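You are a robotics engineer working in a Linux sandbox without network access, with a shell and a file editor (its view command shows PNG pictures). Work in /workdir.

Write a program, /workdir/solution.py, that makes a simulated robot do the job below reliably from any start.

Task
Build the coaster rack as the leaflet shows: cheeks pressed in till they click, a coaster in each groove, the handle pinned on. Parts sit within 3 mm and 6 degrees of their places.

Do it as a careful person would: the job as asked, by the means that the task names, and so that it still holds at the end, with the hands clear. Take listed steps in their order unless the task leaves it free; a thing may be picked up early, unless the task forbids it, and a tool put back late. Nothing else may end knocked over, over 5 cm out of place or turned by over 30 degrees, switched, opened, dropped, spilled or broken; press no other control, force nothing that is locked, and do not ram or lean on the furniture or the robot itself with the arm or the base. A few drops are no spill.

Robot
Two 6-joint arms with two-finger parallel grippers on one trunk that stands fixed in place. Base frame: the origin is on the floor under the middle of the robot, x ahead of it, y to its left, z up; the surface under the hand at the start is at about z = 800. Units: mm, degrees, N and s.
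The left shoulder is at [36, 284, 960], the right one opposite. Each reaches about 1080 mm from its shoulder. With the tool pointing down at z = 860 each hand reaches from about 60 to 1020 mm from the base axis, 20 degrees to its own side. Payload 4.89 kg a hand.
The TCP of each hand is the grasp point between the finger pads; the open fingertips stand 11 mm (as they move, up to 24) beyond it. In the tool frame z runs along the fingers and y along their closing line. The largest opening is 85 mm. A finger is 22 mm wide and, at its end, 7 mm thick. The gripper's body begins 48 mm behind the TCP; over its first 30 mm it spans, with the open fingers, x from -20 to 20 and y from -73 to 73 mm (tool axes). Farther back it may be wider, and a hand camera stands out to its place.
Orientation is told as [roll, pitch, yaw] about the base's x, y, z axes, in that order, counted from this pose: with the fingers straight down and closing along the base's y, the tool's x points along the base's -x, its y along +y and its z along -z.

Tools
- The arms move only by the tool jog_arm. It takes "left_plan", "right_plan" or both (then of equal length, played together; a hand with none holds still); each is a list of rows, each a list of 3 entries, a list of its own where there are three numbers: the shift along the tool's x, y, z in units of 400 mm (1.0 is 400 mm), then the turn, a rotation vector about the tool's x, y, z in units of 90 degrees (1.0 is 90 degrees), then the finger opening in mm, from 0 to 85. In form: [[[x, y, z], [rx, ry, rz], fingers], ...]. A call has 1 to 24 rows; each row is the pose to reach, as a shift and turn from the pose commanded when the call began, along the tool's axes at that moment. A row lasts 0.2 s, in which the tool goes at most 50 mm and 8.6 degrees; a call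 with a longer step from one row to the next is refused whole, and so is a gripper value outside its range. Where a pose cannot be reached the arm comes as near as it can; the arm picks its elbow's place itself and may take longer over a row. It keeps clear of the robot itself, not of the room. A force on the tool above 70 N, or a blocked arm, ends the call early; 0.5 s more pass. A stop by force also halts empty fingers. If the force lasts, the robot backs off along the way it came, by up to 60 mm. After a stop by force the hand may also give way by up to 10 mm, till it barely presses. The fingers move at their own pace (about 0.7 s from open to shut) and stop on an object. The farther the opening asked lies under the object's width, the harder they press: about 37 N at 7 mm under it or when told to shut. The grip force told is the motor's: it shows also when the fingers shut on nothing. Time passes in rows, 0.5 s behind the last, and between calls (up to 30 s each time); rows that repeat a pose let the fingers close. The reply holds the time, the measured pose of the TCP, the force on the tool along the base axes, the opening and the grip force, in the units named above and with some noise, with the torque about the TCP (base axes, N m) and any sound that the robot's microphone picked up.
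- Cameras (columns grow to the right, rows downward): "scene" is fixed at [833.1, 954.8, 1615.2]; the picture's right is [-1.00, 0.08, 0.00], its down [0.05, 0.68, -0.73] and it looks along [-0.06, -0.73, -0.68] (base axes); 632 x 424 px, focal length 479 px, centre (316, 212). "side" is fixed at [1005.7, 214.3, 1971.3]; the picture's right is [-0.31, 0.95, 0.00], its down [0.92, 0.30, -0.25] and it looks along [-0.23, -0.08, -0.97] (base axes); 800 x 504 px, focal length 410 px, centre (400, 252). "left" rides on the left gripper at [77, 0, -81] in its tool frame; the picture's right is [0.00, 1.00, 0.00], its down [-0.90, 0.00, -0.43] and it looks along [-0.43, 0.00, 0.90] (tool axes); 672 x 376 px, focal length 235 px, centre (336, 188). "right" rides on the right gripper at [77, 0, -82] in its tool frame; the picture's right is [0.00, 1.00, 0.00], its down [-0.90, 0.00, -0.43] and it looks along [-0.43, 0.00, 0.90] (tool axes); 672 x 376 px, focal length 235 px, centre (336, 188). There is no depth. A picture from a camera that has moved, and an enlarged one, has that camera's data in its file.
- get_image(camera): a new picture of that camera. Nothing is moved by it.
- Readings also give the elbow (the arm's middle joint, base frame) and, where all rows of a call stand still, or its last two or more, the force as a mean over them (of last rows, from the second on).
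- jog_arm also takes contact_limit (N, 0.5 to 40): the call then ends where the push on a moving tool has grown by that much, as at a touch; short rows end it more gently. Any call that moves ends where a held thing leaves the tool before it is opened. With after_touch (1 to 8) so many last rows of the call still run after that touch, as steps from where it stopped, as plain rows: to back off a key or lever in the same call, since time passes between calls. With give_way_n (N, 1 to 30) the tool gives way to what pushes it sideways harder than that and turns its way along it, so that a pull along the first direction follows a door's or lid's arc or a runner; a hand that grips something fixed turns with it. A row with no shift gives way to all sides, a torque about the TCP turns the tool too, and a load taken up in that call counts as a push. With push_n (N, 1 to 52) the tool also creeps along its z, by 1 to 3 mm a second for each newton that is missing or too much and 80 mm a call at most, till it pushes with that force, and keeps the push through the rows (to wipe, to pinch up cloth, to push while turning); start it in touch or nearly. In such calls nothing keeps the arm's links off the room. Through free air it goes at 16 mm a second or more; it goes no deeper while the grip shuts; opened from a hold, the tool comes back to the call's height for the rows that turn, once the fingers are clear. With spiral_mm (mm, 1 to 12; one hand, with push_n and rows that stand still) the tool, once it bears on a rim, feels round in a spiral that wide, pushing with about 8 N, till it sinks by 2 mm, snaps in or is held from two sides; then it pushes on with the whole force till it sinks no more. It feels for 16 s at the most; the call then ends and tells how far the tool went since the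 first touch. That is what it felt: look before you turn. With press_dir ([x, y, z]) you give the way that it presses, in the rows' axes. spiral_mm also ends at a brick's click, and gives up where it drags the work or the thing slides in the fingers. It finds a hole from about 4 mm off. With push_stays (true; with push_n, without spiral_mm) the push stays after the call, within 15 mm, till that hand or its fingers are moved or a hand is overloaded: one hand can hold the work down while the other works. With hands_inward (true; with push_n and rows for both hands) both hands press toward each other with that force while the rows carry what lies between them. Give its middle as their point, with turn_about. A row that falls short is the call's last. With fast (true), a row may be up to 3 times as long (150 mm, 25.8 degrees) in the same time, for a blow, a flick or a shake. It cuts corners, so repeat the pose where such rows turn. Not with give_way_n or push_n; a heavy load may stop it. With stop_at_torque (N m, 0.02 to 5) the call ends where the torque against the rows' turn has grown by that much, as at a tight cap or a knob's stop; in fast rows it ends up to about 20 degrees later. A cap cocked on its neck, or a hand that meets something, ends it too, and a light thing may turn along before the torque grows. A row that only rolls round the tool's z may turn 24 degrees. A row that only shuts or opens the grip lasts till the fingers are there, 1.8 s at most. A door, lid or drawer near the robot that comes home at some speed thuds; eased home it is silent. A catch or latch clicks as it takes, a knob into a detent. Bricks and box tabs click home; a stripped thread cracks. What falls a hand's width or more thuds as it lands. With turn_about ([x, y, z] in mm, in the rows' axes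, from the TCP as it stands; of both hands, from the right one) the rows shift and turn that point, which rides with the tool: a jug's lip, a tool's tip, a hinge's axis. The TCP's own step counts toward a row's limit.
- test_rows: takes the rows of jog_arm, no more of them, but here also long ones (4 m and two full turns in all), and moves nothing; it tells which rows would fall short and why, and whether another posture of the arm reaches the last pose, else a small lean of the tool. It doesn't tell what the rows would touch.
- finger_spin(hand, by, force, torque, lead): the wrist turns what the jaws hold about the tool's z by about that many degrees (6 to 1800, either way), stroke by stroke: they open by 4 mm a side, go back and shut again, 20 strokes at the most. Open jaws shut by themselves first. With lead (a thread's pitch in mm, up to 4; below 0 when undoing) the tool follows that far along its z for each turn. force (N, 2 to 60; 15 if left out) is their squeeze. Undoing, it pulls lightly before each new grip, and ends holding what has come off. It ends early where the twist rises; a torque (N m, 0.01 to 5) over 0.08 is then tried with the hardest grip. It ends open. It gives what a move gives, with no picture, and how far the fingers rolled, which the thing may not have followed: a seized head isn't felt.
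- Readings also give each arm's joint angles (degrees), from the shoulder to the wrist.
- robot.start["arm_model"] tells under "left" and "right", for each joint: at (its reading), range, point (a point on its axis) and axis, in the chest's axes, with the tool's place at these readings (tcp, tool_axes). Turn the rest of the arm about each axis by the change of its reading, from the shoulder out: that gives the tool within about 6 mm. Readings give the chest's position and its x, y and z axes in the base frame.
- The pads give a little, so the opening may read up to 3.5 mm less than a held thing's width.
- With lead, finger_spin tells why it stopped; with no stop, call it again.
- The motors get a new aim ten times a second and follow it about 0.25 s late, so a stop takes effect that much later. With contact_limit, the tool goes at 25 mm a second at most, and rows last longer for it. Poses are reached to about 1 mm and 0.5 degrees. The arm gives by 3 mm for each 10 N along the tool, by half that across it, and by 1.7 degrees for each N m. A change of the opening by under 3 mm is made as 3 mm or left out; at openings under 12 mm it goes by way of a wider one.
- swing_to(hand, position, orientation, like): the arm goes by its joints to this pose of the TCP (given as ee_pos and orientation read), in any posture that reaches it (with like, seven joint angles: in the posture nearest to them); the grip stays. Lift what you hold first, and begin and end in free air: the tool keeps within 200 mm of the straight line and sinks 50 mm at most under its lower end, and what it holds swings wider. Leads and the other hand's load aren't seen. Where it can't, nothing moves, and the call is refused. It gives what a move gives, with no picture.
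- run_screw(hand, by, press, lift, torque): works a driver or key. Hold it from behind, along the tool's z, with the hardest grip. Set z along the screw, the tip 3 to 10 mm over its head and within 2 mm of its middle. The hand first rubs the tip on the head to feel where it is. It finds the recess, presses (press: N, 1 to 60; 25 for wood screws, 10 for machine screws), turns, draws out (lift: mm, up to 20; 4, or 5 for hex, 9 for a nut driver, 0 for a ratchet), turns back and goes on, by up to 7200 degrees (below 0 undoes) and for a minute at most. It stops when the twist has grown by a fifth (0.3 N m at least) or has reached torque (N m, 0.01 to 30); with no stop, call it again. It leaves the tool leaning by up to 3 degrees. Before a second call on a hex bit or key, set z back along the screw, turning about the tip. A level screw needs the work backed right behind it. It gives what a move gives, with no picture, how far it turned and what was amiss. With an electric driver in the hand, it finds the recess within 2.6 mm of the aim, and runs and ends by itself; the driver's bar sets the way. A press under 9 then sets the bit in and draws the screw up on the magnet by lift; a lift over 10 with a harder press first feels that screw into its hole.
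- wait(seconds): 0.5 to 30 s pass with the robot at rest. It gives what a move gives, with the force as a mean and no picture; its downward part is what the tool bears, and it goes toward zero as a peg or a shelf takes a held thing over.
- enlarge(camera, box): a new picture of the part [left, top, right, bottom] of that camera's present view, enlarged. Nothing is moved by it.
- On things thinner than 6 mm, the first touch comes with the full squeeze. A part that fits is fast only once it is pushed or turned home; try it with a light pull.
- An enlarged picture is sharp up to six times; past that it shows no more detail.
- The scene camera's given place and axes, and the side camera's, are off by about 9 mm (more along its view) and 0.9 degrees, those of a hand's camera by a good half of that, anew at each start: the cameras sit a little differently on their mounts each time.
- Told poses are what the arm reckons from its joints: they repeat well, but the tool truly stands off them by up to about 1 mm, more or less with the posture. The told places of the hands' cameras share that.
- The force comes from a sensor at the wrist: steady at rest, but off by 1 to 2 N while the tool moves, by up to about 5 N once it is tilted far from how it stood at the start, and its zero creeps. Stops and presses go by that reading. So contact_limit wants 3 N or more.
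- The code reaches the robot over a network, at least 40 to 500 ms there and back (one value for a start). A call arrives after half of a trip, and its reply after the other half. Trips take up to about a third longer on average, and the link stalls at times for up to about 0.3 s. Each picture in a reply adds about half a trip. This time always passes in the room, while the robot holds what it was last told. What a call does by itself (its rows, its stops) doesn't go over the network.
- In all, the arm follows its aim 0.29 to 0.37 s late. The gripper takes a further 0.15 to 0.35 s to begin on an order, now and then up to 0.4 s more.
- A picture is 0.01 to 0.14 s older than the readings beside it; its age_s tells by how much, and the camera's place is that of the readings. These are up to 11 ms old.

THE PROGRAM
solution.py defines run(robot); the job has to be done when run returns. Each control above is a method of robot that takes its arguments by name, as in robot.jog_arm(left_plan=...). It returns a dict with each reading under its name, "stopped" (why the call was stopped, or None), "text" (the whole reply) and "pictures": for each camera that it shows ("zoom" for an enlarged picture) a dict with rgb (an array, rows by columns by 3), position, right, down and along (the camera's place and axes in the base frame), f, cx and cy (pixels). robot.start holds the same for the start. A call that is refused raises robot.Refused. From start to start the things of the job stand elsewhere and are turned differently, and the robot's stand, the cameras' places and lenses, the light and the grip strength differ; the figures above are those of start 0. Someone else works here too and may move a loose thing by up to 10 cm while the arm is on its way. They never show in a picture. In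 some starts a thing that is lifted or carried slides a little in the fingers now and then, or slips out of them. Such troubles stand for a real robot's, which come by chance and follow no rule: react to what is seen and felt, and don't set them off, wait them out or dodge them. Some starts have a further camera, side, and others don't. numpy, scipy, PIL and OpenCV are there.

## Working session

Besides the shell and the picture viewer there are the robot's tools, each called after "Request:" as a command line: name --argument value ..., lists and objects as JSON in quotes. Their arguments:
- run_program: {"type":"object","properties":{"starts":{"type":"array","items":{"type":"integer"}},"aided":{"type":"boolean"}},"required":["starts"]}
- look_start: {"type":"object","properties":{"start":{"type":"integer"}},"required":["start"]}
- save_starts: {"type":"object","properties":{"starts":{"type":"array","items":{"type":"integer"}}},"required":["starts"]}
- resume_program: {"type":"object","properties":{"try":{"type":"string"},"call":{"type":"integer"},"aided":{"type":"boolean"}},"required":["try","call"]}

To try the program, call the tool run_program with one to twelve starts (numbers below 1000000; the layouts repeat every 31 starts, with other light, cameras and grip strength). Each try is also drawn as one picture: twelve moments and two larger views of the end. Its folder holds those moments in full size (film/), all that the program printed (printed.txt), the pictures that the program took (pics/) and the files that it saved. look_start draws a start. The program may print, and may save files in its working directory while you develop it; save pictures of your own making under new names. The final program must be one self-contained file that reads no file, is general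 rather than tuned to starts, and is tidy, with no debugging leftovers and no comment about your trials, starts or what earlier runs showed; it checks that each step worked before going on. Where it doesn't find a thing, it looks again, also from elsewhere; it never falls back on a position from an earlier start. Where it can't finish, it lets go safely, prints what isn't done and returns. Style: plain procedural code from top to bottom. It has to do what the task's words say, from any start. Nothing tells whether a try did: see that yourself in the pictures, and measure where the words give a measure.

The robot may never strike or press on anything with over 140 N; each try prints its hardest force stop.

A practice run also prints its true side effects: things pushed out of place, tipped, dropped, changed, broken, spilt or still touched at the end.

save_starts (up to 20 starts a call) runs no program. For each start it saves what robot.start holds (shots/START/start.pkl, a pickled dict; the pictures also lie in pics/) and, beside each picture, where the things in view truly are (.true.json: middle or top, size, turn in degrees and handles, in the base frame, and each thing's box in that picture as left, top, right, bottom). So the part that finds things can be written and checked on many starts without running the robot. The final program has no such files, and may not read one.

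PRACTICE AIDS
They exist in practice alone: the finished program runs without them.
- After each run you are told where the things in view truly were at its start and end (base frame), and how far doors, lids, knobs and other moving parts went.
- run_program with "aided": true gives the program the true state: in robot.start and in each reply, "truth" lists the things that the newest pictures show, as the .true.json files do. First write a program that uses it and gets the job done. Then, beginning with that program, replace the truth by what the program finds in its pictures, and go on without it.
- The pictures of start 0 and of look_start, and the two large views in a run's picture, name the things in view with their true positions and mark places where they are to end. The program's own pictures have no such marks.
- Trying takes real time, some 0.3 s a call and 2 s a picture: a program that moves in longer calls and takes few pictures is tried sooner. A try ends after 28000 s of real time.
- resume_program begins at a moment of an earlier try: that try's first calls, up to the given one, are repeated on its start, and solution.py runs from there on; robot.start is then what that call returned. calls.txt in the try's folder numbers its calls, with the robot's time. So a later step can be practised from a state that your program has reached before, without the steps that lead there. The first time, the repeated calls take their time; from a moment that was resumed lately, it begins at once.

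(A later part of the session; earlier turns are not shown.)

```bash
cd /workdir && cat src/i_carry.py
```

```text
# ---------------------------------------------------------------- carrying

LANE, CLEARANCE = 4, 10


def lane_heights(heights, points, xs, ys):
    """For each place of the grid, the least height at which the points, set there, are over the heights."""
    points = points[np.argsort(points[:, 2])]
    cells, lowest = np.unique(2 * np.round(points[:, :2] / 2).astype(int), axis=0, return_index=True)
    need = np.full((len(ys), len(xs)), -np.inf, np.float32)
    for (i, j), z in zip(cells + np.round([xs[0], ys[0]]).astype(int) - MAP_CORNER, points[lowest, 2].tolist()):
        np.maximum(need, heights[j::LANE, i::LANE][:len(ys), :len(xs)] - z, out=need)
    return need


def cheapest_ways(need, toll, source):
    """The cost of the way from the source to each place of the grid, and the place before it on that way."""
    index = np.arange(need.size).reshape(need.shape)
    pairs = ((index[:, :-1], index[:, 1:]), (index[:-1], index[1:]), (index[:-1, :-1], index[1:, 1:]), (index[:-1, 1:], index[1:, :-1]))
    a, b = (np.concatenate([pair[end].ravel() for pair in pairs]) for end in (0, 1))
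    length = LANE * np.hypot(*np.subtract(np.divmod(a, need.shape[1]), np.divmod(b, need.shape[1])))
    cost = length * (toll.flat[a] + toll.flat[b]) / 2 + 2 * abs(need.flat[a] - need.flat[b])
    return dijkstra(coo_matrix((cost, (a, b)), (need.size,) * 2), False, source, True)


def low_way(job, part, target):
    """Poses that take the held part to the target along the lowest lanes, so that it has not far to fall."""
    kind, start, room = part.kind, job.aim[job.side] @ job.grip, make_room(other_boxes(job, part))
    tools = swing(job, job.aim[job.side], target @ inv(job.grip))
    if tools is None:
        return None
    turns = [shifted(pose, -pose[:3, 3]) for pose in [start] + [tool @ job.grip for tool in tools[0]]]
    if gap(turns[0], turns[-1])[1] < 10:
        turns = [turns[0], turns[-1]]
    angle = sum(gap(a, b)[1] for a, b in zip(turns, turns[1:]))
    body = np.concatenate([kind.cloud, place(inv(job.grip), hand_cloud(kind.width))])
    xs = np.arange(-330 + target[0, 3] % LANE - 2, 400, LANE)
    ys = np.arange(-152 + target[1, 3] % LANE, 152, LANE)
    x, y = np.meshgrid(xs, ys)
    stages = []
    for group in (turns[:1], turns, turns[-1:]):
        points = np.concatenate([place(turn, body) for turn in group])
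        need, wide = (lane_heights(room[margin], points, xs, ys) for margin in (3, 12))
        wrist = place(group[0] @ inv(job.grip), [0, 0, -242]) - shoulder(job)
        reach = np.hypot(x + wrist[0], y + wrist[1])
        brink = sum(np.maximum(0, over) for over in (-85 - y, y - 110, x - 350, 300 - reach, reach - 860))
        stages.append((need + CLEARANCE, 1 + (need + wide + 2 * points[:, 2].min()) / 20 + brink / 6))
    (first, first_toll), (turning, turning_toll), (last, last_toll) = stages
    ends = [np.hypot(x - pose[0, 3], y - pose[1, 3]).argmin() for pose in (start, target)]
    (there, before), (back, after) = cheapest_ways(first, first_toll, ends[0]), cheapest_ways(last, last_toll, ends[1])
    pivot = np.argmin(there + back + (angle * turning_toll + 4 * turning - 2 * first - 2 * last).ravel())
    out, home = [pivot], [pivot]
    while out[0] != ends[0]:
        out.insert(0, before[out[0]])
    while home[-1] != ends[1]:
        home.append(after[home[-1]])
    cells = out + [pivot] * len(turns) + home
    heights = maximum_filter1d(np.r_[first.flat[out], turning.flat[[pivot] * len(turns)], last.flat[home]], 7)
    attitudes = turns[:1] * len(out) + turns + turns[-1:] * len(home)
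    way = [shifted(turn, (x.flat[cell], y.flat[cell], z)) for turn, cell, z in zip(attitudes, cells, heights)]
    return [lifted(start, heights[0])] + way[2:-2] + [lifted(target, heights[-1]), target]


def strain(job):
    """The torque on the tool and the fingers' opening, each in units of what shows a snag."""
    return np.r_[np.divide(job.reading[job.side + '_wrist_torque'], .12), job.reading[job.side + '_gripper_width'] / .9]


def carry(job, part, target):
    """Takes the held part to the target in short stretches, and backs off from anything it snags on."""
    way = low_way(job, part, target)
    if way is None:
        return False
    note(job, 'way', part.kind.name, [pose[:3, 3].round().astype(int).tolist() for pose in way[::14] + way[-1:]])  #DEV
    tools, low = [way[0] @ inv(job.grip)], -part.kind.cloud[:, 2].min() + 60
    if not jog(job, tools, step=8, hold=0):
        return False
    for pose in way[1:]:
        tools += between(tools[-1], pose @ inv(job.grip), 6)
    for high, group in itertools.groupby(tools[1:], key=lambda tool: (tool @ job.grip)[2, 3] > low):
        group, count = list(group), 20 if high else part.kind.stretch
        for first in range(0, len(group), count):
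            start, before, stretch = job.aim[job.side], strain(job), group[first:first + count]
            ended = jog(job, stretch, hold=0) if high else jog(job, stretch, hold=0, contact_limit=4.5)
            STRAINS.append(norm(strain(job) - before))  #DEV
            if not ended or norm(strain(job) - before) > 1:
                note(job, 'SNAG', ended, strain(job) - before, (job.aim['left'] @ job.grip)[:3, 3])  #DEV
                if holding(job, part):
                    jog(job, between(job.aim[job.side], start, 4)[:4], step=6)
                return False
    note(job, 'strains', np.sort(STRAINS)[-4:]); STRAINS.clear()  #DEV
    return True


def holding(job, part):
    return job.reading[job.side + '_gripper_width'] > part.kind.width - 5


def measure_grip(job, part, also=np.zeros((0, 3))):
    """Looks how the part sits in the fingers. Returns the picture and that pose, or None if the part is gone."""
    kind, tool = part.kind, measured(job)
    pose, pads = tool @ job.grip, tool @ frame(z=finger_reach(kind.width) - 6)
    if not holding(job, part):
        part.pose, job.held = resting(kind, make_room(other_boxes(job, part))[0], pose), None
        note(job, 'LOST', kind.name, told(job, part, pose))  #DEV
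        return None
    view = snap(job, np.concatenate([corners_of(kind, pose), also]), 8)
    starts = [pads @ frame(0, y, z, pitch=pitch) @ inv(pads) @ pose for z in (0, 2.5) for y in (0, 1.5, -1.5) for pitch in (0, 1, -1)]
    seen, support = best_fit(job, [view], kind.shape, starts, [1.2, 1.5, 1.2, .8, 1, .4], (2, 1.2, .8, .6), NOTHING, pads, .87)
    note(job, 'grip', kind.name, untwist(inv(pads) @ seen @ inv(pose) @ pads), round(support, 2), told(job, part, seen))  #DEV
    if support < .8:
        drops = np.arange(-4, bite(kind, job.grip), 4)
        starts = [shifted(pads @ frame(x, pitch=pitch) @ inv(pads) @ pose, -UP * drop) for x in (0, -4, 4) for drop in drops
                  for pitch in (0, -2, 2, -4, 4, -6.5, 6.5, -9, 9, -12, 12, -16, 16, -21, 21, -27, 27)]
        slid, better = best_fit(job, [view], kind.shape, starts, [4, 1, 4, 2, 3, .4], (2.5, 2, 1.5, 1, .7), NOTHING, pads, .85)
        note(job, 'slid?', untwist(inv(pads) @ slid @ inv(pose) @ pads), round(better, 2), told(job, part, slid))  #DEV
        if better > support + .08:
            seen, support, job.grip = slid, better, inv(tool) @ slid
    if support > .8:
        between_pads = inv(pads) @ seen
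        normal = between_pads[:3, abs(between_pads[1, :3]).argmax()]
        job.skew += (normal @ between_pads[:3, 3] / normal[1] - job.skew) / 2
    return view, inv(tool) @ seen


def let_go(job, part):
    """Opens the fingers a little and lifts them off the part."""
    part.pose, part.sure, job.held = measured(job) @ job.grip, False, None
    set_fingers(job, max(part.kind.width, job.reading[job.side + '_gripper_width']) + 4.5)
    jog(job, [shifted(job.aim[job.side], UP * 55)], step=15, free=True)


def free_spot(job, part, here, grip):
    """A flat place near here for the part, held so, and how to take it from there at its turn; or None."""
    kind = part.kind
    now, later = make_room(other_boxes(job, part)), make_room(other_boxes(job, part, part.step))
    ground, bare = {margin: np.maximum(now[margin], later[margin]) for margin in now}, make_room()[0]
    rest = resting(kind, 0 * bare, np.eye(4))
    base = np.array(list(itertools.product(*[np.linspace(-half, half, 7) for half in kind.base], [0])))
    outline, heading = kind.cloud[::5] + UP * 2, np.degrees(np.arctan2(here[1, 0], here[0, 0]))
    spots = sorted((np.hypot(x - here[0, 3], y - here[1, 3]) / 60 + np.hypot(x, y + 28) / 200 + abs((yaw - heading + 180) % 360 - 180) / 45,
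                    x, y, yaw) for x in range(-270, 351, 10) for y in range(-80, 121, 5) for yaw in range(0, 360, 90))
    best, limit = (np.inf, None), np.inf
    for cost, x, y, yaw in spots:
        if cost > limit:
            break
        top = heights_at(bare, place(frame(x, y, 0, yaw), base)).min()
        pose = frame(x, y, top, yaw) @ rest
        cost += crowding(ground, place(pose, outline)) if top <= kind.perch else np.inf
        if cost >= limit:
            continue
        tool = shifted(pose @ inv(grip), UP * 3)
        cost += crowding(now, place(tool, hand_cloud(kind.width + 8)))
        if cost < limit and reachable(job, now, tool):
            plan = plan_hold(job, kind, pose, later, free_goals(job, part), kind.plain, tool if kind.stands else None)
            if plan and cost + plan.cost < best[0]:
                best, limit = (cost + plan.cost, (pose, plan)), cost + min(1, plan.cost / 4)
    note(job, 'spot', part.kind.name, best[0], best[1] and untwist(best[1][0]))  #DEV
    return best[1]


def put_aside(job, part):
    """Sets the held part down on a free spot. One that stands on edge is taken anew without leaving the fingers."""
    found = free_spot(job, part, job.aim[job.side] @ job.grip, job.grip)
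    if found is None:
        raise Stuck(f'there is no room to set a {part.kind.name} down')
    pose, plan = found
    if not carry(job, part, shifted(pose, UP * CLEARANCE)):
        measure_grip(job, part)
        return
    set_down(job, CLEARANCE + 6)
    if not part.kind.stands:
        let_go(job, part)
        part.pose = pose
        return
    set_fingers(job, part.kind.width + 7)
    jog(job, [plan.tool @ frame(y=-job.skew)], step=4, contact_limit=5)
    set_fingers(job, 0)
    job.grip, part.goal = inv(measured(job)) @ pose, plan.goal
    jog(job, [shifted(job.aim[job.side], UP * CLEARANCE)], step=5)
    measure_grip(job, part)


def set_down(job, depth):
    """Lowers the held part till it bears on something."""
    if not jog(job, [shifted(job.aim[job.side], -UP * depth)], step=2.5, hold=0, contact_limit=4):
        jog(job, [shifted(job.aim[job.side], UP * .8)])


def free_goals(job, part):
    return [goal for goal in part.goals if not any(other.done and gap(other.pose, goal)[0] < 10 for other in job.parts)]
```

```bash
cd /workdir && cat src/j_build.py src/z_dev.py
```

```text
# ---------------------------------------------------------------- building

def take(job, part, plan):
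    """Grips the part as planned, after a last look from just above it; tells whether it is held."""
    kind, part.sure = part.kind, False
    if not travel(job, shifted(plan.tool @ frame(z=-25), UP * 30), plan.opening):
        note(job, 'NO TRAVEL')  #DEV
        return False
    view = snap(job, corners_of(kind, part.pose), 10)
    blockers = np.concatenate([FIXTURES, other_boxes(job, part)])
    pose, support = fit(job, [view], kind.shape, part.pose, [1.5, 1.5, .6, .7, .7, 1.5], (3, 2, 1.5, 1, .7), blockers)
    note(job, 'hover', kind.name, untwist(inv(part.pose) @ pose), round(support, 2), told(job, part, pose))  #DEV
    if support < .4:
        return False
    tool, part.pose = pose @ inv(part.pose) @ plan.tool @ frame(y=-job.skew), pose
    jog(job, [tool @ frame(z=-25), tool @ frame(z=-8)], step=5, hold=0, contact_limit=6) and jog(job, [tool], step=2.5, contact_limit=5)
    short = gap(measured(job), tool)[0]
    if short < max(2, bite(kind, plan.grip) / 3) and -4 < set_fingers(job, 0) - kind.width < 8:
        job.held, job.grip = part, inv(measured(job)) @ tool @ frame(y=job.skew) @ plan.grip
        note(job, 'took', kind.name, job.reading['left_gripper_width'], job.reading['left_grip_force'], untwist(inv(tool) @ measured(job)))  #DEV
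        return True
    note(job, 'MISSED', kind.name, short, job.reading['left_gripper_width'])  #DEV
    set_fingers(job, plan.opening)
    jog(job, [tool @ frame(z=-25), shifted(tool @ frame(z=-25), UP * 30)], step=10, free=True)
    return False


def sight_rack(job, view, goal, blockers):
    """The goal as this picture shows the rack to stand."""
    rack = combined([(FOOT, FOOT_HOME)] + [(part.kind.shape, part.goal) for part in job.parts if part.done and part.kind is not COASTER_KIND])
    blockers = [FIXTURES, blockers] + [part.pose @ part.kind.shape.boxes for part in job.parts if part.done and part.kind is COASTER_KIND]
    shift, support = fit(job, [view], rack, np.eye(4), [1, 1, .4, .1, .1, .2], (2.5, 2, 1.5, 1, .7), np.concatenate(blockers), frame(*goal[:3, 3]))
    note(job, 'rack', (shift @ goal - goal)[:3, 3], round(support, 2))  #DEV
    return shift @ goal if support > .35 else goal


def corner_in(job, goal, grip, sides):
    """Finds the mortise with one corner of the tilted cheek, draws that into the mortise's corner and rights the cheek."""
    corner = frame(*np.multiply(sides, (6, 16)), -72)

    def tool(along, height, share):
        tilt = frame(*np.multiply(sides, along), 11 + height, 0, 7 * share * sides[0], -3 * share * sides[1])
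        return goal @ corner @ tilt @ inv(corner) @ inv(grip)

    if not jog(job, [tool(-2.4, 9, 1), tool(-2.4, 4, 1)], step=4, contact_limit=6):
        return False
    job.aim[job.side] = measured(job)
    jog(job, [tool(-2.4, -5, 1)], step=1.5, hold=0, contact_limit=3.5)
    depth = (measured(job) - tool(-2.4, 0, 1))[2, 3]
    note(job, 'corner', depth, job.reading['left_wrist_force'])  #DEV
    return jog(job, [tool(-2.4, depth - .7, 1), tool(2.2, depth - .9, 1), tool(2.2, depth - 2.4, .8), tool(1.5, depth - 3.4, .5),
                     tool(.5, depth - 4.4, 0)], step=2, hold=0, contact_limit=12)


FEELERS = ((0, 0), (1.3, 0), (-1.3, 0), (0, 1.6), (0, -1.6), (2.6, 0), (-2.6, 0), (0, 3.2), (0, -3.2))


def insert(job, part):
    """Feels the held part home, trying a little to the sides where it meets a rim; tells whether it is there."""
    kind, way = part.kind, part.goal[:3, :3] @ part.kind.way
    for feeler, sides in zip(FEELERS, itertools.cycle(((1, -1), (-1, -1), (1, 1), (-1, 1)))):
        looked = measure_grip(job, part, part.goal[None, :3, 3])
        if looked is None or not well_held(job, part):
            return False
        view, grip = looked
        goal = sight_rack(job, view, part.goal, measured(job) @ grip @ kind.shape.boxes) @ frame(*feeler @ kind.sideways)
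        tool, job.aim[job.side] = goal @ inv(grip), measured(job)
        if kind is CHEEK_KIND:
            lined = corner_in(job, goal, grip, sides)
        elif lined := jog(job, [shifted(tool, way * (6 - kind.lead))], step=4, contact_limit=6):
            job.aim[job.side] = measured(job)
            jog(job, [shifted(tool, way * (7 - kind.lead))], hold=0)
        if lined:
            jog(job, [shifted(tool, way * 5)], step=2.2, hold=0, contact_limit=5)
        short = (tool - measured(job))[:3, 3] @ way
        note(job, 'fed', kind.name, feeler, 'short', round(short, 1), untwist(inv(tool) @ measured(job)), job.reading['left_wrist_force'])  #DEV
        if not holding(job, part) or short < 5:
            return True
        jog(job, [shifted(tool, -way * kind.lead)], step=6)
    return False


def well_held(job, part):
    """Whether the part sits deep enough in the fingers, and so that the hand has room at its goal."""
    return (part.goal is not None and bite(part.kind, job.grip) >= part.kind.bite
            and suits(job, part.kind, make_room(other_boxes(job, part)), part.goal, job.grip))


def press(job, depth):
    """Pushes straight down by so much more, and eases off again; tells whether something clicked."""
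    start = job.aim[job.side]
    jog(job, [shifted(start, -UP * depth)], step=1)
    jog(job, [shifted(measured(job), UP * .5)], step=4)
    note(job, 'pressed', job.heard, (measured(job) - start)[:3, 3])  #DEV
    return 'snap' in job.heard or 'click' in job.heard


def press_on_top(job, part):
    """Presses a cheek that stands in its mortise with the shut fingers, harder each time, till it clicks."""
    top = part.pose @ frame(z=72 + finger_reach(0))
    top = frame(*top[:3, 3], 90) @ DOWN
    for depth in (9, 13):
        if not part.clicked and travel(job, shifted(top, UP * 25), 0):
            jog(job, [shifted(top, -UP * 6)], step=3, hold=0, contact_limit=5)
            part.clicked = press(job, depth)
    jog(job, [shifted(top, UP * 40)], 26, free=True)
    part.sure = False


def check_placed(job, part):
    """Looks at a part that was just let go at its goal."""
    view = snap(job, corners_of(part.kind, part.goal), 25)
    goal = sight_rack(job, view, part.goal, part.goal @ part.kind.shape.boxes)
    blockers = np.concatenate([FIXTURES, other_boxes(job, part)])
    pose, support = fit(job, [view], part.kind.shape, goal, [2, 2, .4, .5, .7, .7], (4, 3, 2, 1.5, 1, .7), blockers)
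    part.pose, part.sure = part.goal @ inv(goal) @ pose, support > .5
    note(job, 'placed', part.kind.name, untwist(inv(goal) @ pose), round(support, 2), told(job, part, part.pose))  #DEV


def goal_reached(job, part):
    """The free goal that the part sits at, or None."""
    for goal, twin in itertools.product(free_goals(job, part), part.kind.twins):
        distance, angle = gap(part.pose @ twin, goal)
        if distance < 2.3 and angle < 4.5:
            return goal
    return None


def move_aside(job, part):
    """Sets a loose part on a free spot, if there is one."""
    for _ in range(8):
        if job.held:
            put_aside(job, part)
            if not job.held:
                return
            continue
        if not part.sure:
            locate(job, part)
        plan = plan_hold(job, part.kind, part.pose, make_room(other_boxes(job, part)))
        if plan is None or not free_spot(job, part, plan.tool @ plan.grip, plan.grip):
            return
        note(job, 'loose plan', part.kind.name, plan.cost, untwist(inv(plan.grip)), plan.opening)  #DEV
        take(job, part, plan)
    if job.held:
        raise Stuck(f'a {part.kind.name} could not be moved aside')


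def clear_the_way(job, step):
    """Moves aside the loose parts that the rack would hem in by that step."""
    for part in job.parts:
        if part.step > 5 and part.pose is not None:
            now, later = make_room(other_boxes(job, part)), make_room(other_boxes(job, part, step))
            plans = plan_hold(job, part.kind, part.pose, later), plan_hold(job, part.kind, part.pose, now)
            cost_later, cost_now = (plan.cost if plan else 99 for plan in plans)
            note(job, 'hemmed?', part.kind.name, step, round(cost_now, 1), round(cost_later, 1))  #DEV
            if cost_later > cost_now + 4:
                move_aside(job, part)


def fit_part(job, part):
    """Brings one part home and makes sure that it sits there."""
    kind, job.heard = part.kind, ''
    for _ in range(24):
        if job.held and not well_held(job, part):
            put_aside(job, part)
        elif job.held:
            if carry(job, part, led_up(kind, part.goal)) and insert(job, part):
                if kind is CHEEK_KIND:
                    part.clicked = press(job, 9)
                let_go(job, part)
                check_placed(job, part)
            elif job.held:
                measure_grip(job, part)
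        elif not part.sure:
            locate(job, part)
        elif (goal := goal_reached(job, part)) is None:
            room = make_room(other_boxes(job, part))
            plan = plan_hold(job, kind, part.pose, room, free_goals(job, part)) or plan_hold(job, kind, part.pose, room)
            note(job, 'plan', kind.name, plan and (round(plan.cost, 1), untwist(inv(plan.grip)), plan.opening, plan.goal is not None and plan.goal[0, 3]))  #DEV
            if plan is None:
                raise Stuck(f'a {kind.name} lies where the fingers cannot get at it')
            part.goal = plan.goal
            take(job, part, plan)
        elif kind is CHEEK_KIND and not part.clicked:
            press_on_top(job, part)
            if not part.clicked:
                raise Stuck('a cheek did not click')
        else:
            part.goal, part.done = goal, True
            return
    raise Stuck(f'a {kind.name} would not go home')


BENCH_HEIGHT = 800


def begin(robot):
    start = robot.start
    job = SimpleNamespace(robot=robot, reading=start, side='left', origin=np.eye(4), lens=np.eye(4), held=None, heard='', skew=0,
                          arm=start['arm_model']['left'], chest=frame(*start['chest position']), parts=make_parts(),
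                          wide=make_view(start['pictures']['left']), opening={'left': 85, 'right': 85})
    job.chest[:3, :3] = np.transpose(start['chest axes'])
    job.aim = {side: measured(job, side) for side in job.opening}
    job.mount = inv(job.aim['left']) @ job.wide.camera
    return job


def run(robot):
    job = begin(robot)
    try:
        jog(job, [lifted(job.aim['right'], 1180), frame(160, -230, 1180) @ DOWN], side='right')
        jog(job, [lifted(job.aim['left'], 1130)], free=True)
        find_kit(job)
        views = calibrate(job)
        for part in job.parts:
            if part.pose is None:
                part.pose = next(iter(spot(job, part, views)), None)
        for part in job.parts:
            if part.step in (0, 2):
                clear_the_way(job, 2 if part.step == 0 else 7)
            fit_part(job, part)
    except (Stuck, robot.Refused) as trouble:
        print(f'Stopped: {trouble}. Not fitted:', ', '.join(part.kind.name for part in job.parts if not part.done))
        if job.held:
            set_down(job, 180)
            let_go(job, job.held)
    finally:  #DEV
        dump(job)  #DEV
    jog(job, [lifted(job.aim['left'], 230)])
import pickle  #DEV
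np.set_printoptions(suppress=True, linewidth=250, precision=1)  #DEV
np.set_printoptions(legacy='1.25')  #DEV
LOG = open('log.txt', 'w'); KEPT = []; STRAINS = []  #DEV
def note(job, *a): print('%6.1f' % job.reading['t'], *[round(float(x), 2) if isinstance(x, (float, np.floating)) else x for x in a], file=LOG, flush=True)  #DEV
def keep(job, view): KEPT.append(dict(view=dict(vars(view), rgb=view.rgb.astype(np.uint8)), t=job.reading['t'], origin=job.origin, lens=job.lens, tool=measured(job), grip=getattr(job, 'grip', None), held=job.held and job.held.step, truth=job.reading.get('truth'), poses=[p.pose for p in job.parts], done=[p.done for p in job.parts], joints=job.reading['left_joint angles']))  #DEV
def dump(job): pickle.dump(KEPT, open('views.pkl', 'wb')); pickle.dump(dict(job.robot.start), open('start.pkl', 'wb'))  #DEV
def told(job, part, pose):  #DEV
    c = place(pose, [18 if part.kind is PIN_KIND else 0, 0, 0]); yaw = np.degrees(np.arctan2(pose[1, 0], pose[0, 0])); tilt = np.degrees(np.arccos(min(1, abs(pose[2, :3]).max())))  #DEV
    s = '@%s y%.0f t%.0f' % (c.round(1), yaw, tilt); th = [t for t in job.reading.get('truth') or [] if t['name'].endswith(part.kind.name) and t['name'].startswith(('rack', 'oiled', 'tusk'))]  #DEV
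    if not th: return s  #DEV
    t = min(th, key=lambda t: norm(place(inv(job.origin), t['centre']) - c)); ky = np.degrees(np.arctan2(job.origin[1, 0], job.origin[0, 0]))  #DEV
    return s + ' TRUE d%s y%.0f t%d' % (place(inv(job.origin), t['centre']) - c, (t['yaw'] - ky + 180) % 360 - 180, t['tilt'])  #DEV
```

```bash
cd /workdir && for k in 3 9 13; do echo "=== $k"; ./L 022 $k 26 150; done
```

```text
=== 3
 610.4 spot coaster 6.69 [-130 35 56.5 0 0 0 ]
 610.4 way coaster [[-130, 35, 67], [-130, 35, 66]]
 614.0 strains [0.4]
 616.2 stop stopped in row 7 : the force on the tool changed by as much [0.8, -0.5, 0.4]
 624.1 grip coaster [-3.3 -0.4 -0.2 0.5 -0.1 0 ] 0.92 @[-129.3 37.8 66.7] y0 t0 TRUE d[2.5 2.5 -0.4] y0 t1
 624.1 spot coaster 6.69 [-130 35 56.5 0 0 0 ]
 624.1 way coaster [[-130, 35, 67], [-130, 35, 66]]
 627.7 strains [0.9]
 629.8 stop stopped in row 7 : the force on the tool changed by as much [0.9, 0.3, 0.2]
 638.3 grip coaster [-4 -0.8 0 0.7 0.1 0 ] 0.92 @[-129.8 39.3 66.6] y0 t1 TRUE d[3.1 2.1 -0.3] y0 t1
 638.3 spot coaster 6.7 [-130 35 56.5 0 0 0 ]
 638.3 way coaster [[-131, 35, 67], [-130, 35, 66]]
 641.8 strains [0.3]
 643.9 stop stopped in row 7 : the force on the tool changed by as much [0.8, -0.3, 0.3]
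 651.7 grip coaster [-3.9 -0.8 0.1 0.6 0.1 0 ] 0.92 @[-129 38.8 65.9] y0 t1 TRUE d[2.2 2.6 -0.6] y0 t1
 651.7 spot coaster 6.7 [-130 35 56.5 0 0 0 ]
 651.7 way coaster [[-131, 35, 67], [-130, 35, 66]]
 655.4 strains [0.6]
 657.4 stop stopped in row 6 : the force on the tool changed by as much [0.6, 0.0, -0.3]
 665.7 grip coaster [-4.4 -0.2 -0.1 0.6 -0.3 0 ] 0.85 @[-129.2 39.4 66.5] y0 t1 TRUE d[2.5 3 -1.2] y0 t1
 665.7 spot coaster 6.69 [-130 35 56.5 0 0 0 ]
 665.7 way coaster [[-130, 35, 67], [-130, 35, 66]]
 669.2 strains [0.4]
 671.3 stop stopped in row 6 : the force on the tool changed by as much [1.1, -0.3, 0.3]
 679.5 grip coaster [-4.4 -0.1 -0.2 0.5 -0.6 0 ] 0.83 @[-129.4 39.4 66.4] y0 t1 TRUE d[2.7 3 -1.1] y0 t1
 682.0 stop stopped in row 6 : the force on the tool changed by as much [0.8, -0.3, -0.1]
=== 9
 391.2 way coaster [[-233, 0, 81], [-173, 0, 81], [-117, 40, 75], [-61, 84, 86], [-5, 60, 86], [7, 16, 86], [15, -28, 86]]
 394.6 stop stopped in row 4 : the force on the tool changed by as much [0.7, 0.5, 0.0]
 394.6 SNAG False [1.5 -0.7 -0.3 0 ] [-227.4 0 80.6]
 396.3 grip coaster [1.1 0.2 3 -0.9 0.8 -0.1] 0.5 @[-232.8 -0.7 78.4] y0 t1 TRUE d[-0.9 -0.4 -16.9] y0 t1
 396.3 slid? [3.2 0.3 22 -1.2 1 0.2] 0.86 @[-233 -0.2 59.3] y0 t1 TRUE d[-0.8 -1 2.2] y0 t1
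 396.3 way coaster [[-234, 0, 81], [-173, 16, 81], [-117, 40, 74], [-73, 72, 86], [-17, 72, 86], [11, 16, 86], [15, -28, 86]]
 413.4 SNAG True [0.8 0.7 -0.3 0 ] [-113 44 74.5]
 415.6 grip coaster [0.9 -0.2 -0.4 0.3 -0.9 0.1] 0.92 @[-122 33.9 77.7] y0 t1 TRUE d[-1.5 -1 1.8] y0 t1
 415.6 way coaster [[-123, 34, 78], [-73, 72, 86], [-17, 72, 86], [11, 16, 86], [15, -28, 86]]
 443.6 strains [0.8 0.8 1.1 1.7]
 443.6 grip coaster [1 -0.5 -0.6 0.6 -0.8 0 ] 0.91 @[16.5 -28.1 87.2] y0 t1 TRUE d[-0.6 -0.5 1.3] y0 t1
 449.7 stop stopped in row 10 : the force on the tool changed by as muc [0.0, -0.3, 0.1]
 449.7 fed coaster (0, 0) short -0.1 [-0.2 0.2 0.2 -0.1 0 -0.3] [0.0, -0.3, 0.1]
 453.6 placed coaster [-0.1 0.1 -0.3 0 0 0.3] 0.92 @[14.9 -27.9 64.2] y0 t0 TRUE d[0.3 0 1.3] y0 t0
 453.6 plan coaster (13.2, ([0 , -47.9, 40.9, -112.2, 112.2, 26.9]), 20, -15.0)
 459.1 hover coaster [0.3 0.6 -0.2 -0.1 0 0 ] 0.93 @[-268.7 0.6 59.3] y0 t0 TRUE d[-1.1 -1.1 1.2] y0 t0
 466.5 took coaster 12.2 24.9 [0.6 0 -0.3 -0.1 0 -0.1]
 466.5 way coaster [[-269, 1, 81], [-207, 60, 80], [-151, 92, 67], [-95, 88, 86], [-39, 88, 85], [-15, 40, 101], [-15, -16, 87], [-15, -28, 86]]
 512.6 strains [0.8 0.8 0.9 0.9]
 512.6 grip coaster [0.1 0.1 0 -0.2 -0.1 0 ] 0.91 @[-15.3 -28.4 85.8] y0 t0 TRUE d[-0.7 -0.9 1.7] y0 t0
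 518.8 stop stopped in row 10 : the force on the tool changed by as muc [0.4, -1.0, 1.0]
 518.8 fed coaster (0, 0) short -0.4 [0 -0.2 0.4 0.2 -0.4 -0.1] [0.4, -1.0, 1.0]
 522.7 placed coaster [0.2 0.4 -0.1 0.1 0 -0.1] 0.9 @[-14.8 -27.6 64.4] y0 t0 TRUE d[0.2 -0.3 1.1] y0 t0
 530.0 colours handle [(([12, 67, 0]), 0.88), (([-18, 61, 6]), 0.65)]
 530.0 closely handle @[9.2 60.4 22.1] y1 t0 TRUE d[-1.1 -0.6 1.4] y1 t0 0.91
 530.0 plan handle None
=== 13
 107.3 hover cheek [-0.2 -0.2 0.2 -0.3 0.1 -0.1] 0.91 @[203.8 -0.2 84.2] y0 t0 TRUE d[1.9 0.4 -0.3] y0 t0
 113.6 took cheek 12.0 36.4 [-0.6 -0.4 -0.3 0 0.4 -0.3]
 113.6 way cheek [[203, 0, 105], [143, 0, 105], [99, -28, 111], [79, -28, 111]]
 133.1 strains [0.6 0.6 0.8 0.9]
 133.1 grip cheek [0.2 0.4 -1 0.1 -0.6 -0.1] 0.92 @[78.7 -27.9 112 ] y0 t0 TRUE d[1.8 0.7 -1.1] y0 t0
 137.5 stop stopped in row 6 : the force on the tool changed by as much [-0.1, -0.9, -0.2]
 137.5 corner 0.1 [-0.1, -0.9, -0.2]
 143.2 stop stopped in row 5 : the force on the tool changed by as much [-0.2, -0.1, 0.9]
 143.2 fed cheek (0, 0) short 2.5 [0.4 -1.2 -2.4 -0.3 0.2 0.4] [-0.2, -0.1, 0.9]
 147.8 pressed snap [0.1 0.6 -1.2]
 151.0 placed cheek [-0.4 -1.2 0.2 -1.2 0.3 0.5] 0.75 @[78.6 -29.2 90.2] y1 t1 TRUE d[2.6 1.3 -0.3] y0 t0
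 151.0 hemmed? handle 7 99 99
 151.0 hemmed? pin 7 11.6 99
 159.2 colours pin [(([74, -81, -150]), 0.98), (([46, -99, 30]), 0.71)]
 159.2 closely pin @[57.7 -90.8 15.2] y-153 t10 TRUE d[1.5 -0.1 -0.3] y27 t10 0.92
 159.2 spot pin 5.6 [200 -70 17.5 -7.9 0 179.8]
 159.2 loose plan pin 10.18 [2.6 1.9 22.6 163.1 53 -28.8] 30
 163.8 hover pin [0.2 -0.4 -0.3 0.1 -0.2 0 ] 0.92 @[57.4 -90.5 14.8] y-153 t10 TRUE d[1.8 -0.4 0 ] y27 t10
 170.2 took pin 16.0 37.1 [0 -0.1 0 0 0 -0.1]
 170.2 spot pin 5.6 [200 -70 17.5 -7.9 0 179.8]
 170.2 way pin [[73, -82, 29], [124, -94, 28], [180, -82, 29], [200, -70, 28]]
 181.7 SNAG True [-1.1 0.6 0.2 0 ] [196 -74 28.4]
 183.6 grip pin [-0.2 1.7 -0.6 0 1 0 ] 0.16 @[162.5 -80.2 27.7] y-173 t6 TRUE d[9.9 -10.8 0.2] y45 t8
 183.6 slid? [15.8 2 -16.5 0.3 -30.7 0 ] 0.29 @[151.4 -90.4 27.1] y-177 t36 TRUE d[20.9 -0.7 0.7] y45 t8
 183.6 spot pin inf None
 190.0 stop stopped in row 7 : the force on the tool changed by as much [0.3, 2.4, 1.0]
```

```bash
cd /workdir && for k in 15 16; do echo "=== $k"; ./L 022 $k 30 150; done; cat tools/rj.py tools/kv.py tools/ed.py
```

```text
=== 15
 368.0 way coaster [[-134, 51, 80], [-73, 84, 74], [-21, 72, 92], [-5, 16, 92], [15, -28, 86], [15, -28, 86]]
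 395.0 strains [0.9 0.9 1 1.1]
 395.0 grip coaster [-0.2 0.3 0.3 -0.2 0 -0.2] 0.89 @[14.1 -28 86.2] y0 t0 TRUE d[-0.2 0.6 -0.1] y0 t0
 400.5 stop stopped in row 10 : the force on the tool changed by as muc [-0.1, 0.3, 0.2]
 400.5 fed coaster (0, 0) short -0.5 [-0.7 0.1 0.5 0 0 -0.1] [-0.1, 0.3, 0.2]
 404.1 placed coaster [-0.2 0.4 -0.2 0.1 -0.1 0.2] 0.88 @[14.8 -27.6 64.3] y0 t0 TRUE d[-0.2 0.8 -0.1] y0 t0
 404.1 plan coaster (13.2, ([0 , -47.9, 40.9, -112.2, 112.2, 26.9]), 20, -15.0)
 409.2 hover coaster [0.1 0.3 0.1 0.2 0 0 ] 0.9 @[-268.9 0.3 59.6] y0 t0 TRUE d[0 0.5 -0.4] y0 t0
 416.1 took coaster 12.0 21.6 [0 -0.1 -0.2 0 0.1 0.1]
 416.1 way coaster [[-269, 0, 81], [-211, 60, 81], [-167, 92, 66], [-111, 88, 86], [-55, 88, 92], [-15, 56, 92], [-15, 0, 86], [-15, -28, 86]]
 419.4 SNAG True [-0.4 0.8 -0.4 0 ] [-255 16 80.8]
 421.4 grip coaster [0.1 0.1 -0.5 -0.1 0.3 0.2] 0.88 @[-264.5 5.6 80.9] y0 t0 TRUE d[-0.1 0.9 0.2] y0 t0
 421.4 way coaster [[-264, 6, 81], [-203, 64, 81], [-159, 92, 66], [-103, 88, 86], [-47, 88, 92], [-15, 48, 92], [-15, -8, 86], [-15, -28, 86]]
 436.0 SNAG True [-0.8 0.3 -0.8 0 ] [-155 92 66.5]
 437.9 grip coaster [0.1 0 -0.5 0.1 0.3 0.2] 0.84 @[-168.2 91.7 66.7] y0 t0 TRUE d[0.4 0.4 -0.5] y0 t0
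 437.9 way coaster [[-168, 92, 67], [-107, 88, 86], [-51, 88, 92], [-15, 52, 92], [-15, -4, 86], [-15, -28, 86]]
 442.5 SNAG True [0 -1 0.2 0 ] [-140.3 92 76.1]
 444.5 grip coaster [0.1 -0.2 -0.6 0 0.3 0.2] 0.88 @[-151.2 91.7 66.2] y0 t0 TRUE d[0.4 0.4 -0.1] y0 t0
 444.5 way coaster [[-151, 92, 66], [-91, 88, 86], [-35, 88, 92], [-15, 36, 92], [-15, -20, 86], [-15, -28, 86]]
 447.4 SNAG True [-0.8 0.7 -0.6 0 ] [-140.3 92 76.1]
 449.4 grip coaster [0.2 0 -0.6 0 0.3 0.2] 0.88 @[-151.1 91.5 66.9] y0 t0 TRUE d[0.3 0.6 0.3] y0 t0
 449.4 way coaster [[-151, 92, 66], [-91, 88, 86], [-35, 88, 92], [-15, 36, 92], [-15, -20, 86], [-15, -28, 86]]
 477.4 strains [1 1 1.1 1.2]
 477.4 grip coaster [0.2 -0.1 -0.1 0 0.3 0.1] 0.89 @[-15.4 -28.5 85.7] y0 t0 TRUE d[0.3 0.3 0.5] y0 t0
 483.0 stop stopped in row 10 : the force on the tool changed by as muc [-0.5, 0.1, -0.6]
 483.0 fed coaster (0, 0) short -0.4 [0 -0.1 0.5 -0.2 0 0 ] [-0.5, 0.1, -0.6]
 486.6 placed coaster [-0.2 -0.3 0 0.1 0.1 0.1] 0.87 @[-15.2 -28.3 64.5] y0 t0 TRUE d[0.8 0.9 -0.3] y0 t0
 494.6 colours handle [(([48, 97, 180]), 0.98), (([18, 99, 180]), 0.65)]
 494.6 closely handle @[48 100.2 15.9] y-180 t30 TRUE d[-0.1 1.1 0.2] y0 t29 0.92
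 494.6 plan handle None
=== 16
 752.4 short ['row 7 (row 7: joint 3 at its end (1 is at the shoulder); short by 5.0 mm and 2.0 degrees)'] [24.8, 76.1, 0.0, 3.8, 84.8, 97.4, -95.9]
 752.4 SNAG False [-0.4 -0.2 0 0 ] [-157.3 79 73.4]
 754.3 grip handle [0.2 1.1 0.6 0.6 -0.5 -0.2] 0.88 @[-152.9 90.6 72.8] y0 t11 TRUE d[0.3 -0.5 1 ] y180 t11
 754.3 spot handle 6.58 [-170 5 29 0 0 -90]
 754.3 way handle [[-152, 90, 74], [-158, 81, 74], [-158, 81, 74], [-158, 53, 62], [-170, 5, 39]]
 759.8 short ['row 7 (row 7: joint 3 at its end (1 is at the shoulder); short by 5.0 mm and 2.0 degrees)'] [24.7, 75.7, 0.0, 4.6, 85.4, 96.9, -96.2]
 759.8 SNAG False [-0.3 -0.7 -0.2 0 ] [-158.2 79.8 73 ]
 761.7 grip handle [0.3 1 0.3 0.6 -0.5 -0.3] 0.88 @[-152.2 90.2 73.8] y1 t11 TRUE d[0.3 -0.8 0 ] y-179 t11
 761.7 spot handle 6.58 [-170 5 29 0 0 -90]
 761.7 way handle [[-152, 90, 74], [-158, 81, 74], [-158, 81, 74], [-158, 53, 62], [-170, 5, 39]]
 767.3 short ['row 7 (row 7: joint 3 at its end (1 is at the shoulder); short by 5.0 mm and 2.0 degrees)'] [24.8, 77.1, 0.0, 1.7, 83.6, 97.4, -95.8]
 767.3 SNAG False [0.7 -0.5 0.2 0 ] [-158.2 78.6 73.9]
 769.2 grip handle [0.5 0.9 0.7 0.6 -1 -0.2] 0.87 @[-151.9 90.9 72.3] y0 t11 TRUE d[-0.1 -0.1 1.5] y180 t11
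 769.2 spot handle 6.58 [-170 5 29 0 0 -90]
 769.2 way handle [[-152, 90, 74], [-158, 81, 74], [-158, 81, 74], [-158, 53, 62], [-170, 5, 39]]
 774.8 short ['row 7 (row 7: joint 3 at its end (1 is at the shoulder); short by 5.0 mm and 2.0 degrees)'] [24.8, 76.0, 0.0, 3.9, 84.9, 97.1, -96.2]
 774.8 SNAG False [0 0.4 0.1 0 ] [-157.4 79.7 73.8]
 776.7 grip handle [0.4 1.3 0.4 0.6 -0.5 -0.3] 0.88 @[-151.7 90.2 72.4] y0 t11 TRUE d[-0.2 -0.8 0.3] y-179 t11
 776.7 spot handle 6.58 [-170 5 29 0 0 -90]
 776.7 way handle [[-152, 90, 74], [-158, 81, 74], [-158, 81, 74], [-158, 53, 62], [-170, 5, 39]]
 782.2 short ['row 7 (row 7: joint 3 at its end (1 is at the shoulder); short by 5.0 mm and 2.0 degrees)'] [24.7, 76.7, 0.0, 2.4, 84.0, 97.0, -96.1]
 782.2 SNAG False [-0.8 -0.8 -0.1 0 ] [-157.8 79.1 73.3]
 784.1 grip handle [0.4 1 0.6 0.6 -0.6 -0.3] 0.88 @[-151.7 90.3 73.1] y0 t11 TRUE d[0.5 -0.2 0.6] y180 t11
 784.1 spot handle 6.58 [-170 5 29 0 0 -90]
 784.1 way handle [[-152, 90, 74], [-158, 81, 74], [-158, 81, 74], [-158, 53, 62], [-170, 5, 39]]
 789.6 short ['row 7 (row 7: joint 3 at its end (1 is at the shoulder); short by 5.0 mm and 2.0 degrees)'] [24.8, 77.4, 0.0, 1.1, 83.3, 97.2, -95.7]
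 789.6 SNAG False [-1 -1.1 -0.3 0 ] [-157.3 78.6 73 ]
 791.5 grip handle [0.2 0.7 0.4 0.5 -1.1 -0.2] 0.87 @[-152.1 89.7 72.5] y0 t11 TRUE d[0.1 -0.4 0.3] y-179 t11
 799.3 stop stopped in row 8 : the force on the tool changed by as much [-1.2, 0.7, 1.1]
 805.6 short ['row 2 (row 2: joint 3 at its end (1 is at the shoulder); short by 13.0 mm and 0.0 degrees)'] [25.4, 73.4, 0.0, 2.6, 81.2, 98.3, -110.5]
import glob,pickle,sys
sys.path.insert(0,'/workdir/tools')
exec(''.join(open(f).read() for f in sorted(glob.glob('/workdir/src/[a-y]_*.py'))))
from kv import views,at,mont
np.set_printoptions(suppress=True,linewidth=200,precision=1,legacy='1.25')
def note(job,*a): print('   ',*a)
def keep(*a): pass
def told(job,part,pose): return str(untwist(pose))
def vw(k): return SimpleNamespace(**dict(k['view'],rgb=k['view']['rgb'].astype(np.float32)))
def job_at(run,st,t,K=None):
    K=K or views(run,st); k=at(K,t)
    import os
    f=f'/workdir/runs/{run}_start{st}/start.pkl'
    start=pickle.load(open(f if os.path.exists(f) else f'/workdir/shots/{st%31}/start.pkl','rb'))
    job=begin(SimpleNamespace(start=start)); job.origin,job.lens=k['origin'],k['lens']
    T=job.origin@k['tool']; y,p,r=Rotation.from_matrix((T@inv(DOWN))[:3,:3]).as_euler('ZYX',degrees=True)
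    job.reading=dict(start); job.reading.update({'left_joint angles':k['joints'],'left_ee_pos':T[:3,3],'left_orientation':[r,p,y]})
    job.aim['left']=k['tool']; job.grip=k['grip']
    for p,pose,done in zip(job.parts,k['poses'],k['done']):
        p.pose,p.done,p.sure=pose,done,True
        if done: p.goal=min(p.goals,key=lambda g:gap(g,pose)[0])
    job.held=None if k['held'] is None else job.parts[k['held']]
    job.k=k; job.K=K
    return job
def draw(job,view,model,pose,col=(255,0,255),blockers=NOTHING,im=None):
    im=view.rgb.astype(np.uint8).copy() if im is None else im
    pts=edge_points(job,view,model,pose,blockers)[0]
    for u,v in pixels(view,place(inv(eye(job,view))@pose,pts)): cv2.circle(im,(int(round(u*16)),int(round(v*16))),16,col,-1,cv2.LINE_AA,4)
    return im
import pickle,cv2,numpy as np,sys
def views(run,st): return pickle.load(open(f'/workdir/runs/{run}_start{st}/views.pkl','rb'))
def at(K,t): return min(K,key=lambda k:abs(k['t']-t))
def mont(ims,name,cols=2,w=640):
    ims=[cv2.resize(i,(w,int(w*i.shape[0]/i.shape[1])),interpolation=cv2.INTER_AREA) for i in ims]
    h=max(i.shape[0] for i in ims); ims=[np.pad(i,((0,h-i.shape[0]),(0,0),(0,0))) for i in ims]
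    while len(ims)%cols: ims.append(0*ims[0])
    cv2.imwrite(f'/workdir/view/{name}.png',np.vstack([np.hstack(ims[i:i+cols]) for i in range(0,len(ims),cols)])[:,:,::-1])
if __name__=='__main__':
    ims=[]
    for a in sys.argv[1:]:
        run,st,ts=a.split(':'); K=views(run,st)
        for t in ts.split(','):
            im=at(K,float(t))['view']['rgb'].copy(); cv2.putText(im,f'{st} {t}',(5,18),0,.6,(255,0,255),2); ims.append(im)
    mont(ims,'kv')
def sub(p,old,new,cnt=1):
    p='/workdir/src/'+[f for f in __import__('os').listdir('/workdir/src') if f.startswith(p)][0]
    s=open(p).read()
    assert old in s,(p,old)
    open(p,'w').write(s.replace(old,new,cnt))
def cut(p,a,b,new):
    p='/workdir/src/'+[f for f in __import__('os').listdir('/workdir/src') if f.startswith(p)][0]
    s=open(p).read(); i=s.index(a); j=s.index(b,i) if b else len(s)
    open(p,'w').write(s[:i]+new+s[j:])
```

```bash
cd /workdir && ls runs/022_start9 runs/022_start9/film | head -40; python3 tools/kv.py 022:9:12,16,530 022:15:494 022:13:159,183.6 022:16:540 022:3:610; cat t8.py | head -40
```

```text
runs/022_start9:
calls.txt
film
film.png
log.txt
pics
printed.txt
solution.py
start.pkl
views.pkl

runs/022_start9/film:
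00_0s.png
01_20s.png
02_47s.png
03_82s.png
04_108s.png
05_137s.png
06_173s.png
07_219s.png
08_274s.png
09_363s.png
10_450s.png
11_533s.png
exec(open('t7.py').read().split("if __name__")[0])
def show(plan,kind):
    if plan is None: return 'NONE'
    hold=inv(plan.grip); tip=place(hold,[0,0,24]); 
    return '%.1f[%d,%d,%d t%d o%d b%d]'%(plan.cost,*tip.round(),round(np.degrees(np.arccos(min(1,-plan.tool[2,2])))),plan.opening,bite(kind,plan.grip))
for i in (0,3,5,8,13,15,16,18):
    job=make_job(i); out=[]; t=time.time()
    for p in job.parts:
        if p.step<6 and (p.step<2 or i not in (0,3,5,8,18)): continue
        room=make_room(other_boxes(job,p,True))
        pl=plan_hold(job,p.kind,p.pose,room,p.goals)
        out.append(show(pl,p.kind) if p.step<6 or pl is None or pl.cost>6 else '%.1f'%pl.cost)
        if p.step>=6 and (pl is None or pl.cost>6):
            out.append('(late '+show(plan_hold(job,p.kind,p.pose,room),p.kind)+' now '+show(plan_hold(job,p.kind,p.pose,make_room(other_boxes(job,p))),p.kind)+')')
        out.append('|')
    print(i,*out,round(time.time()-t,1))
```

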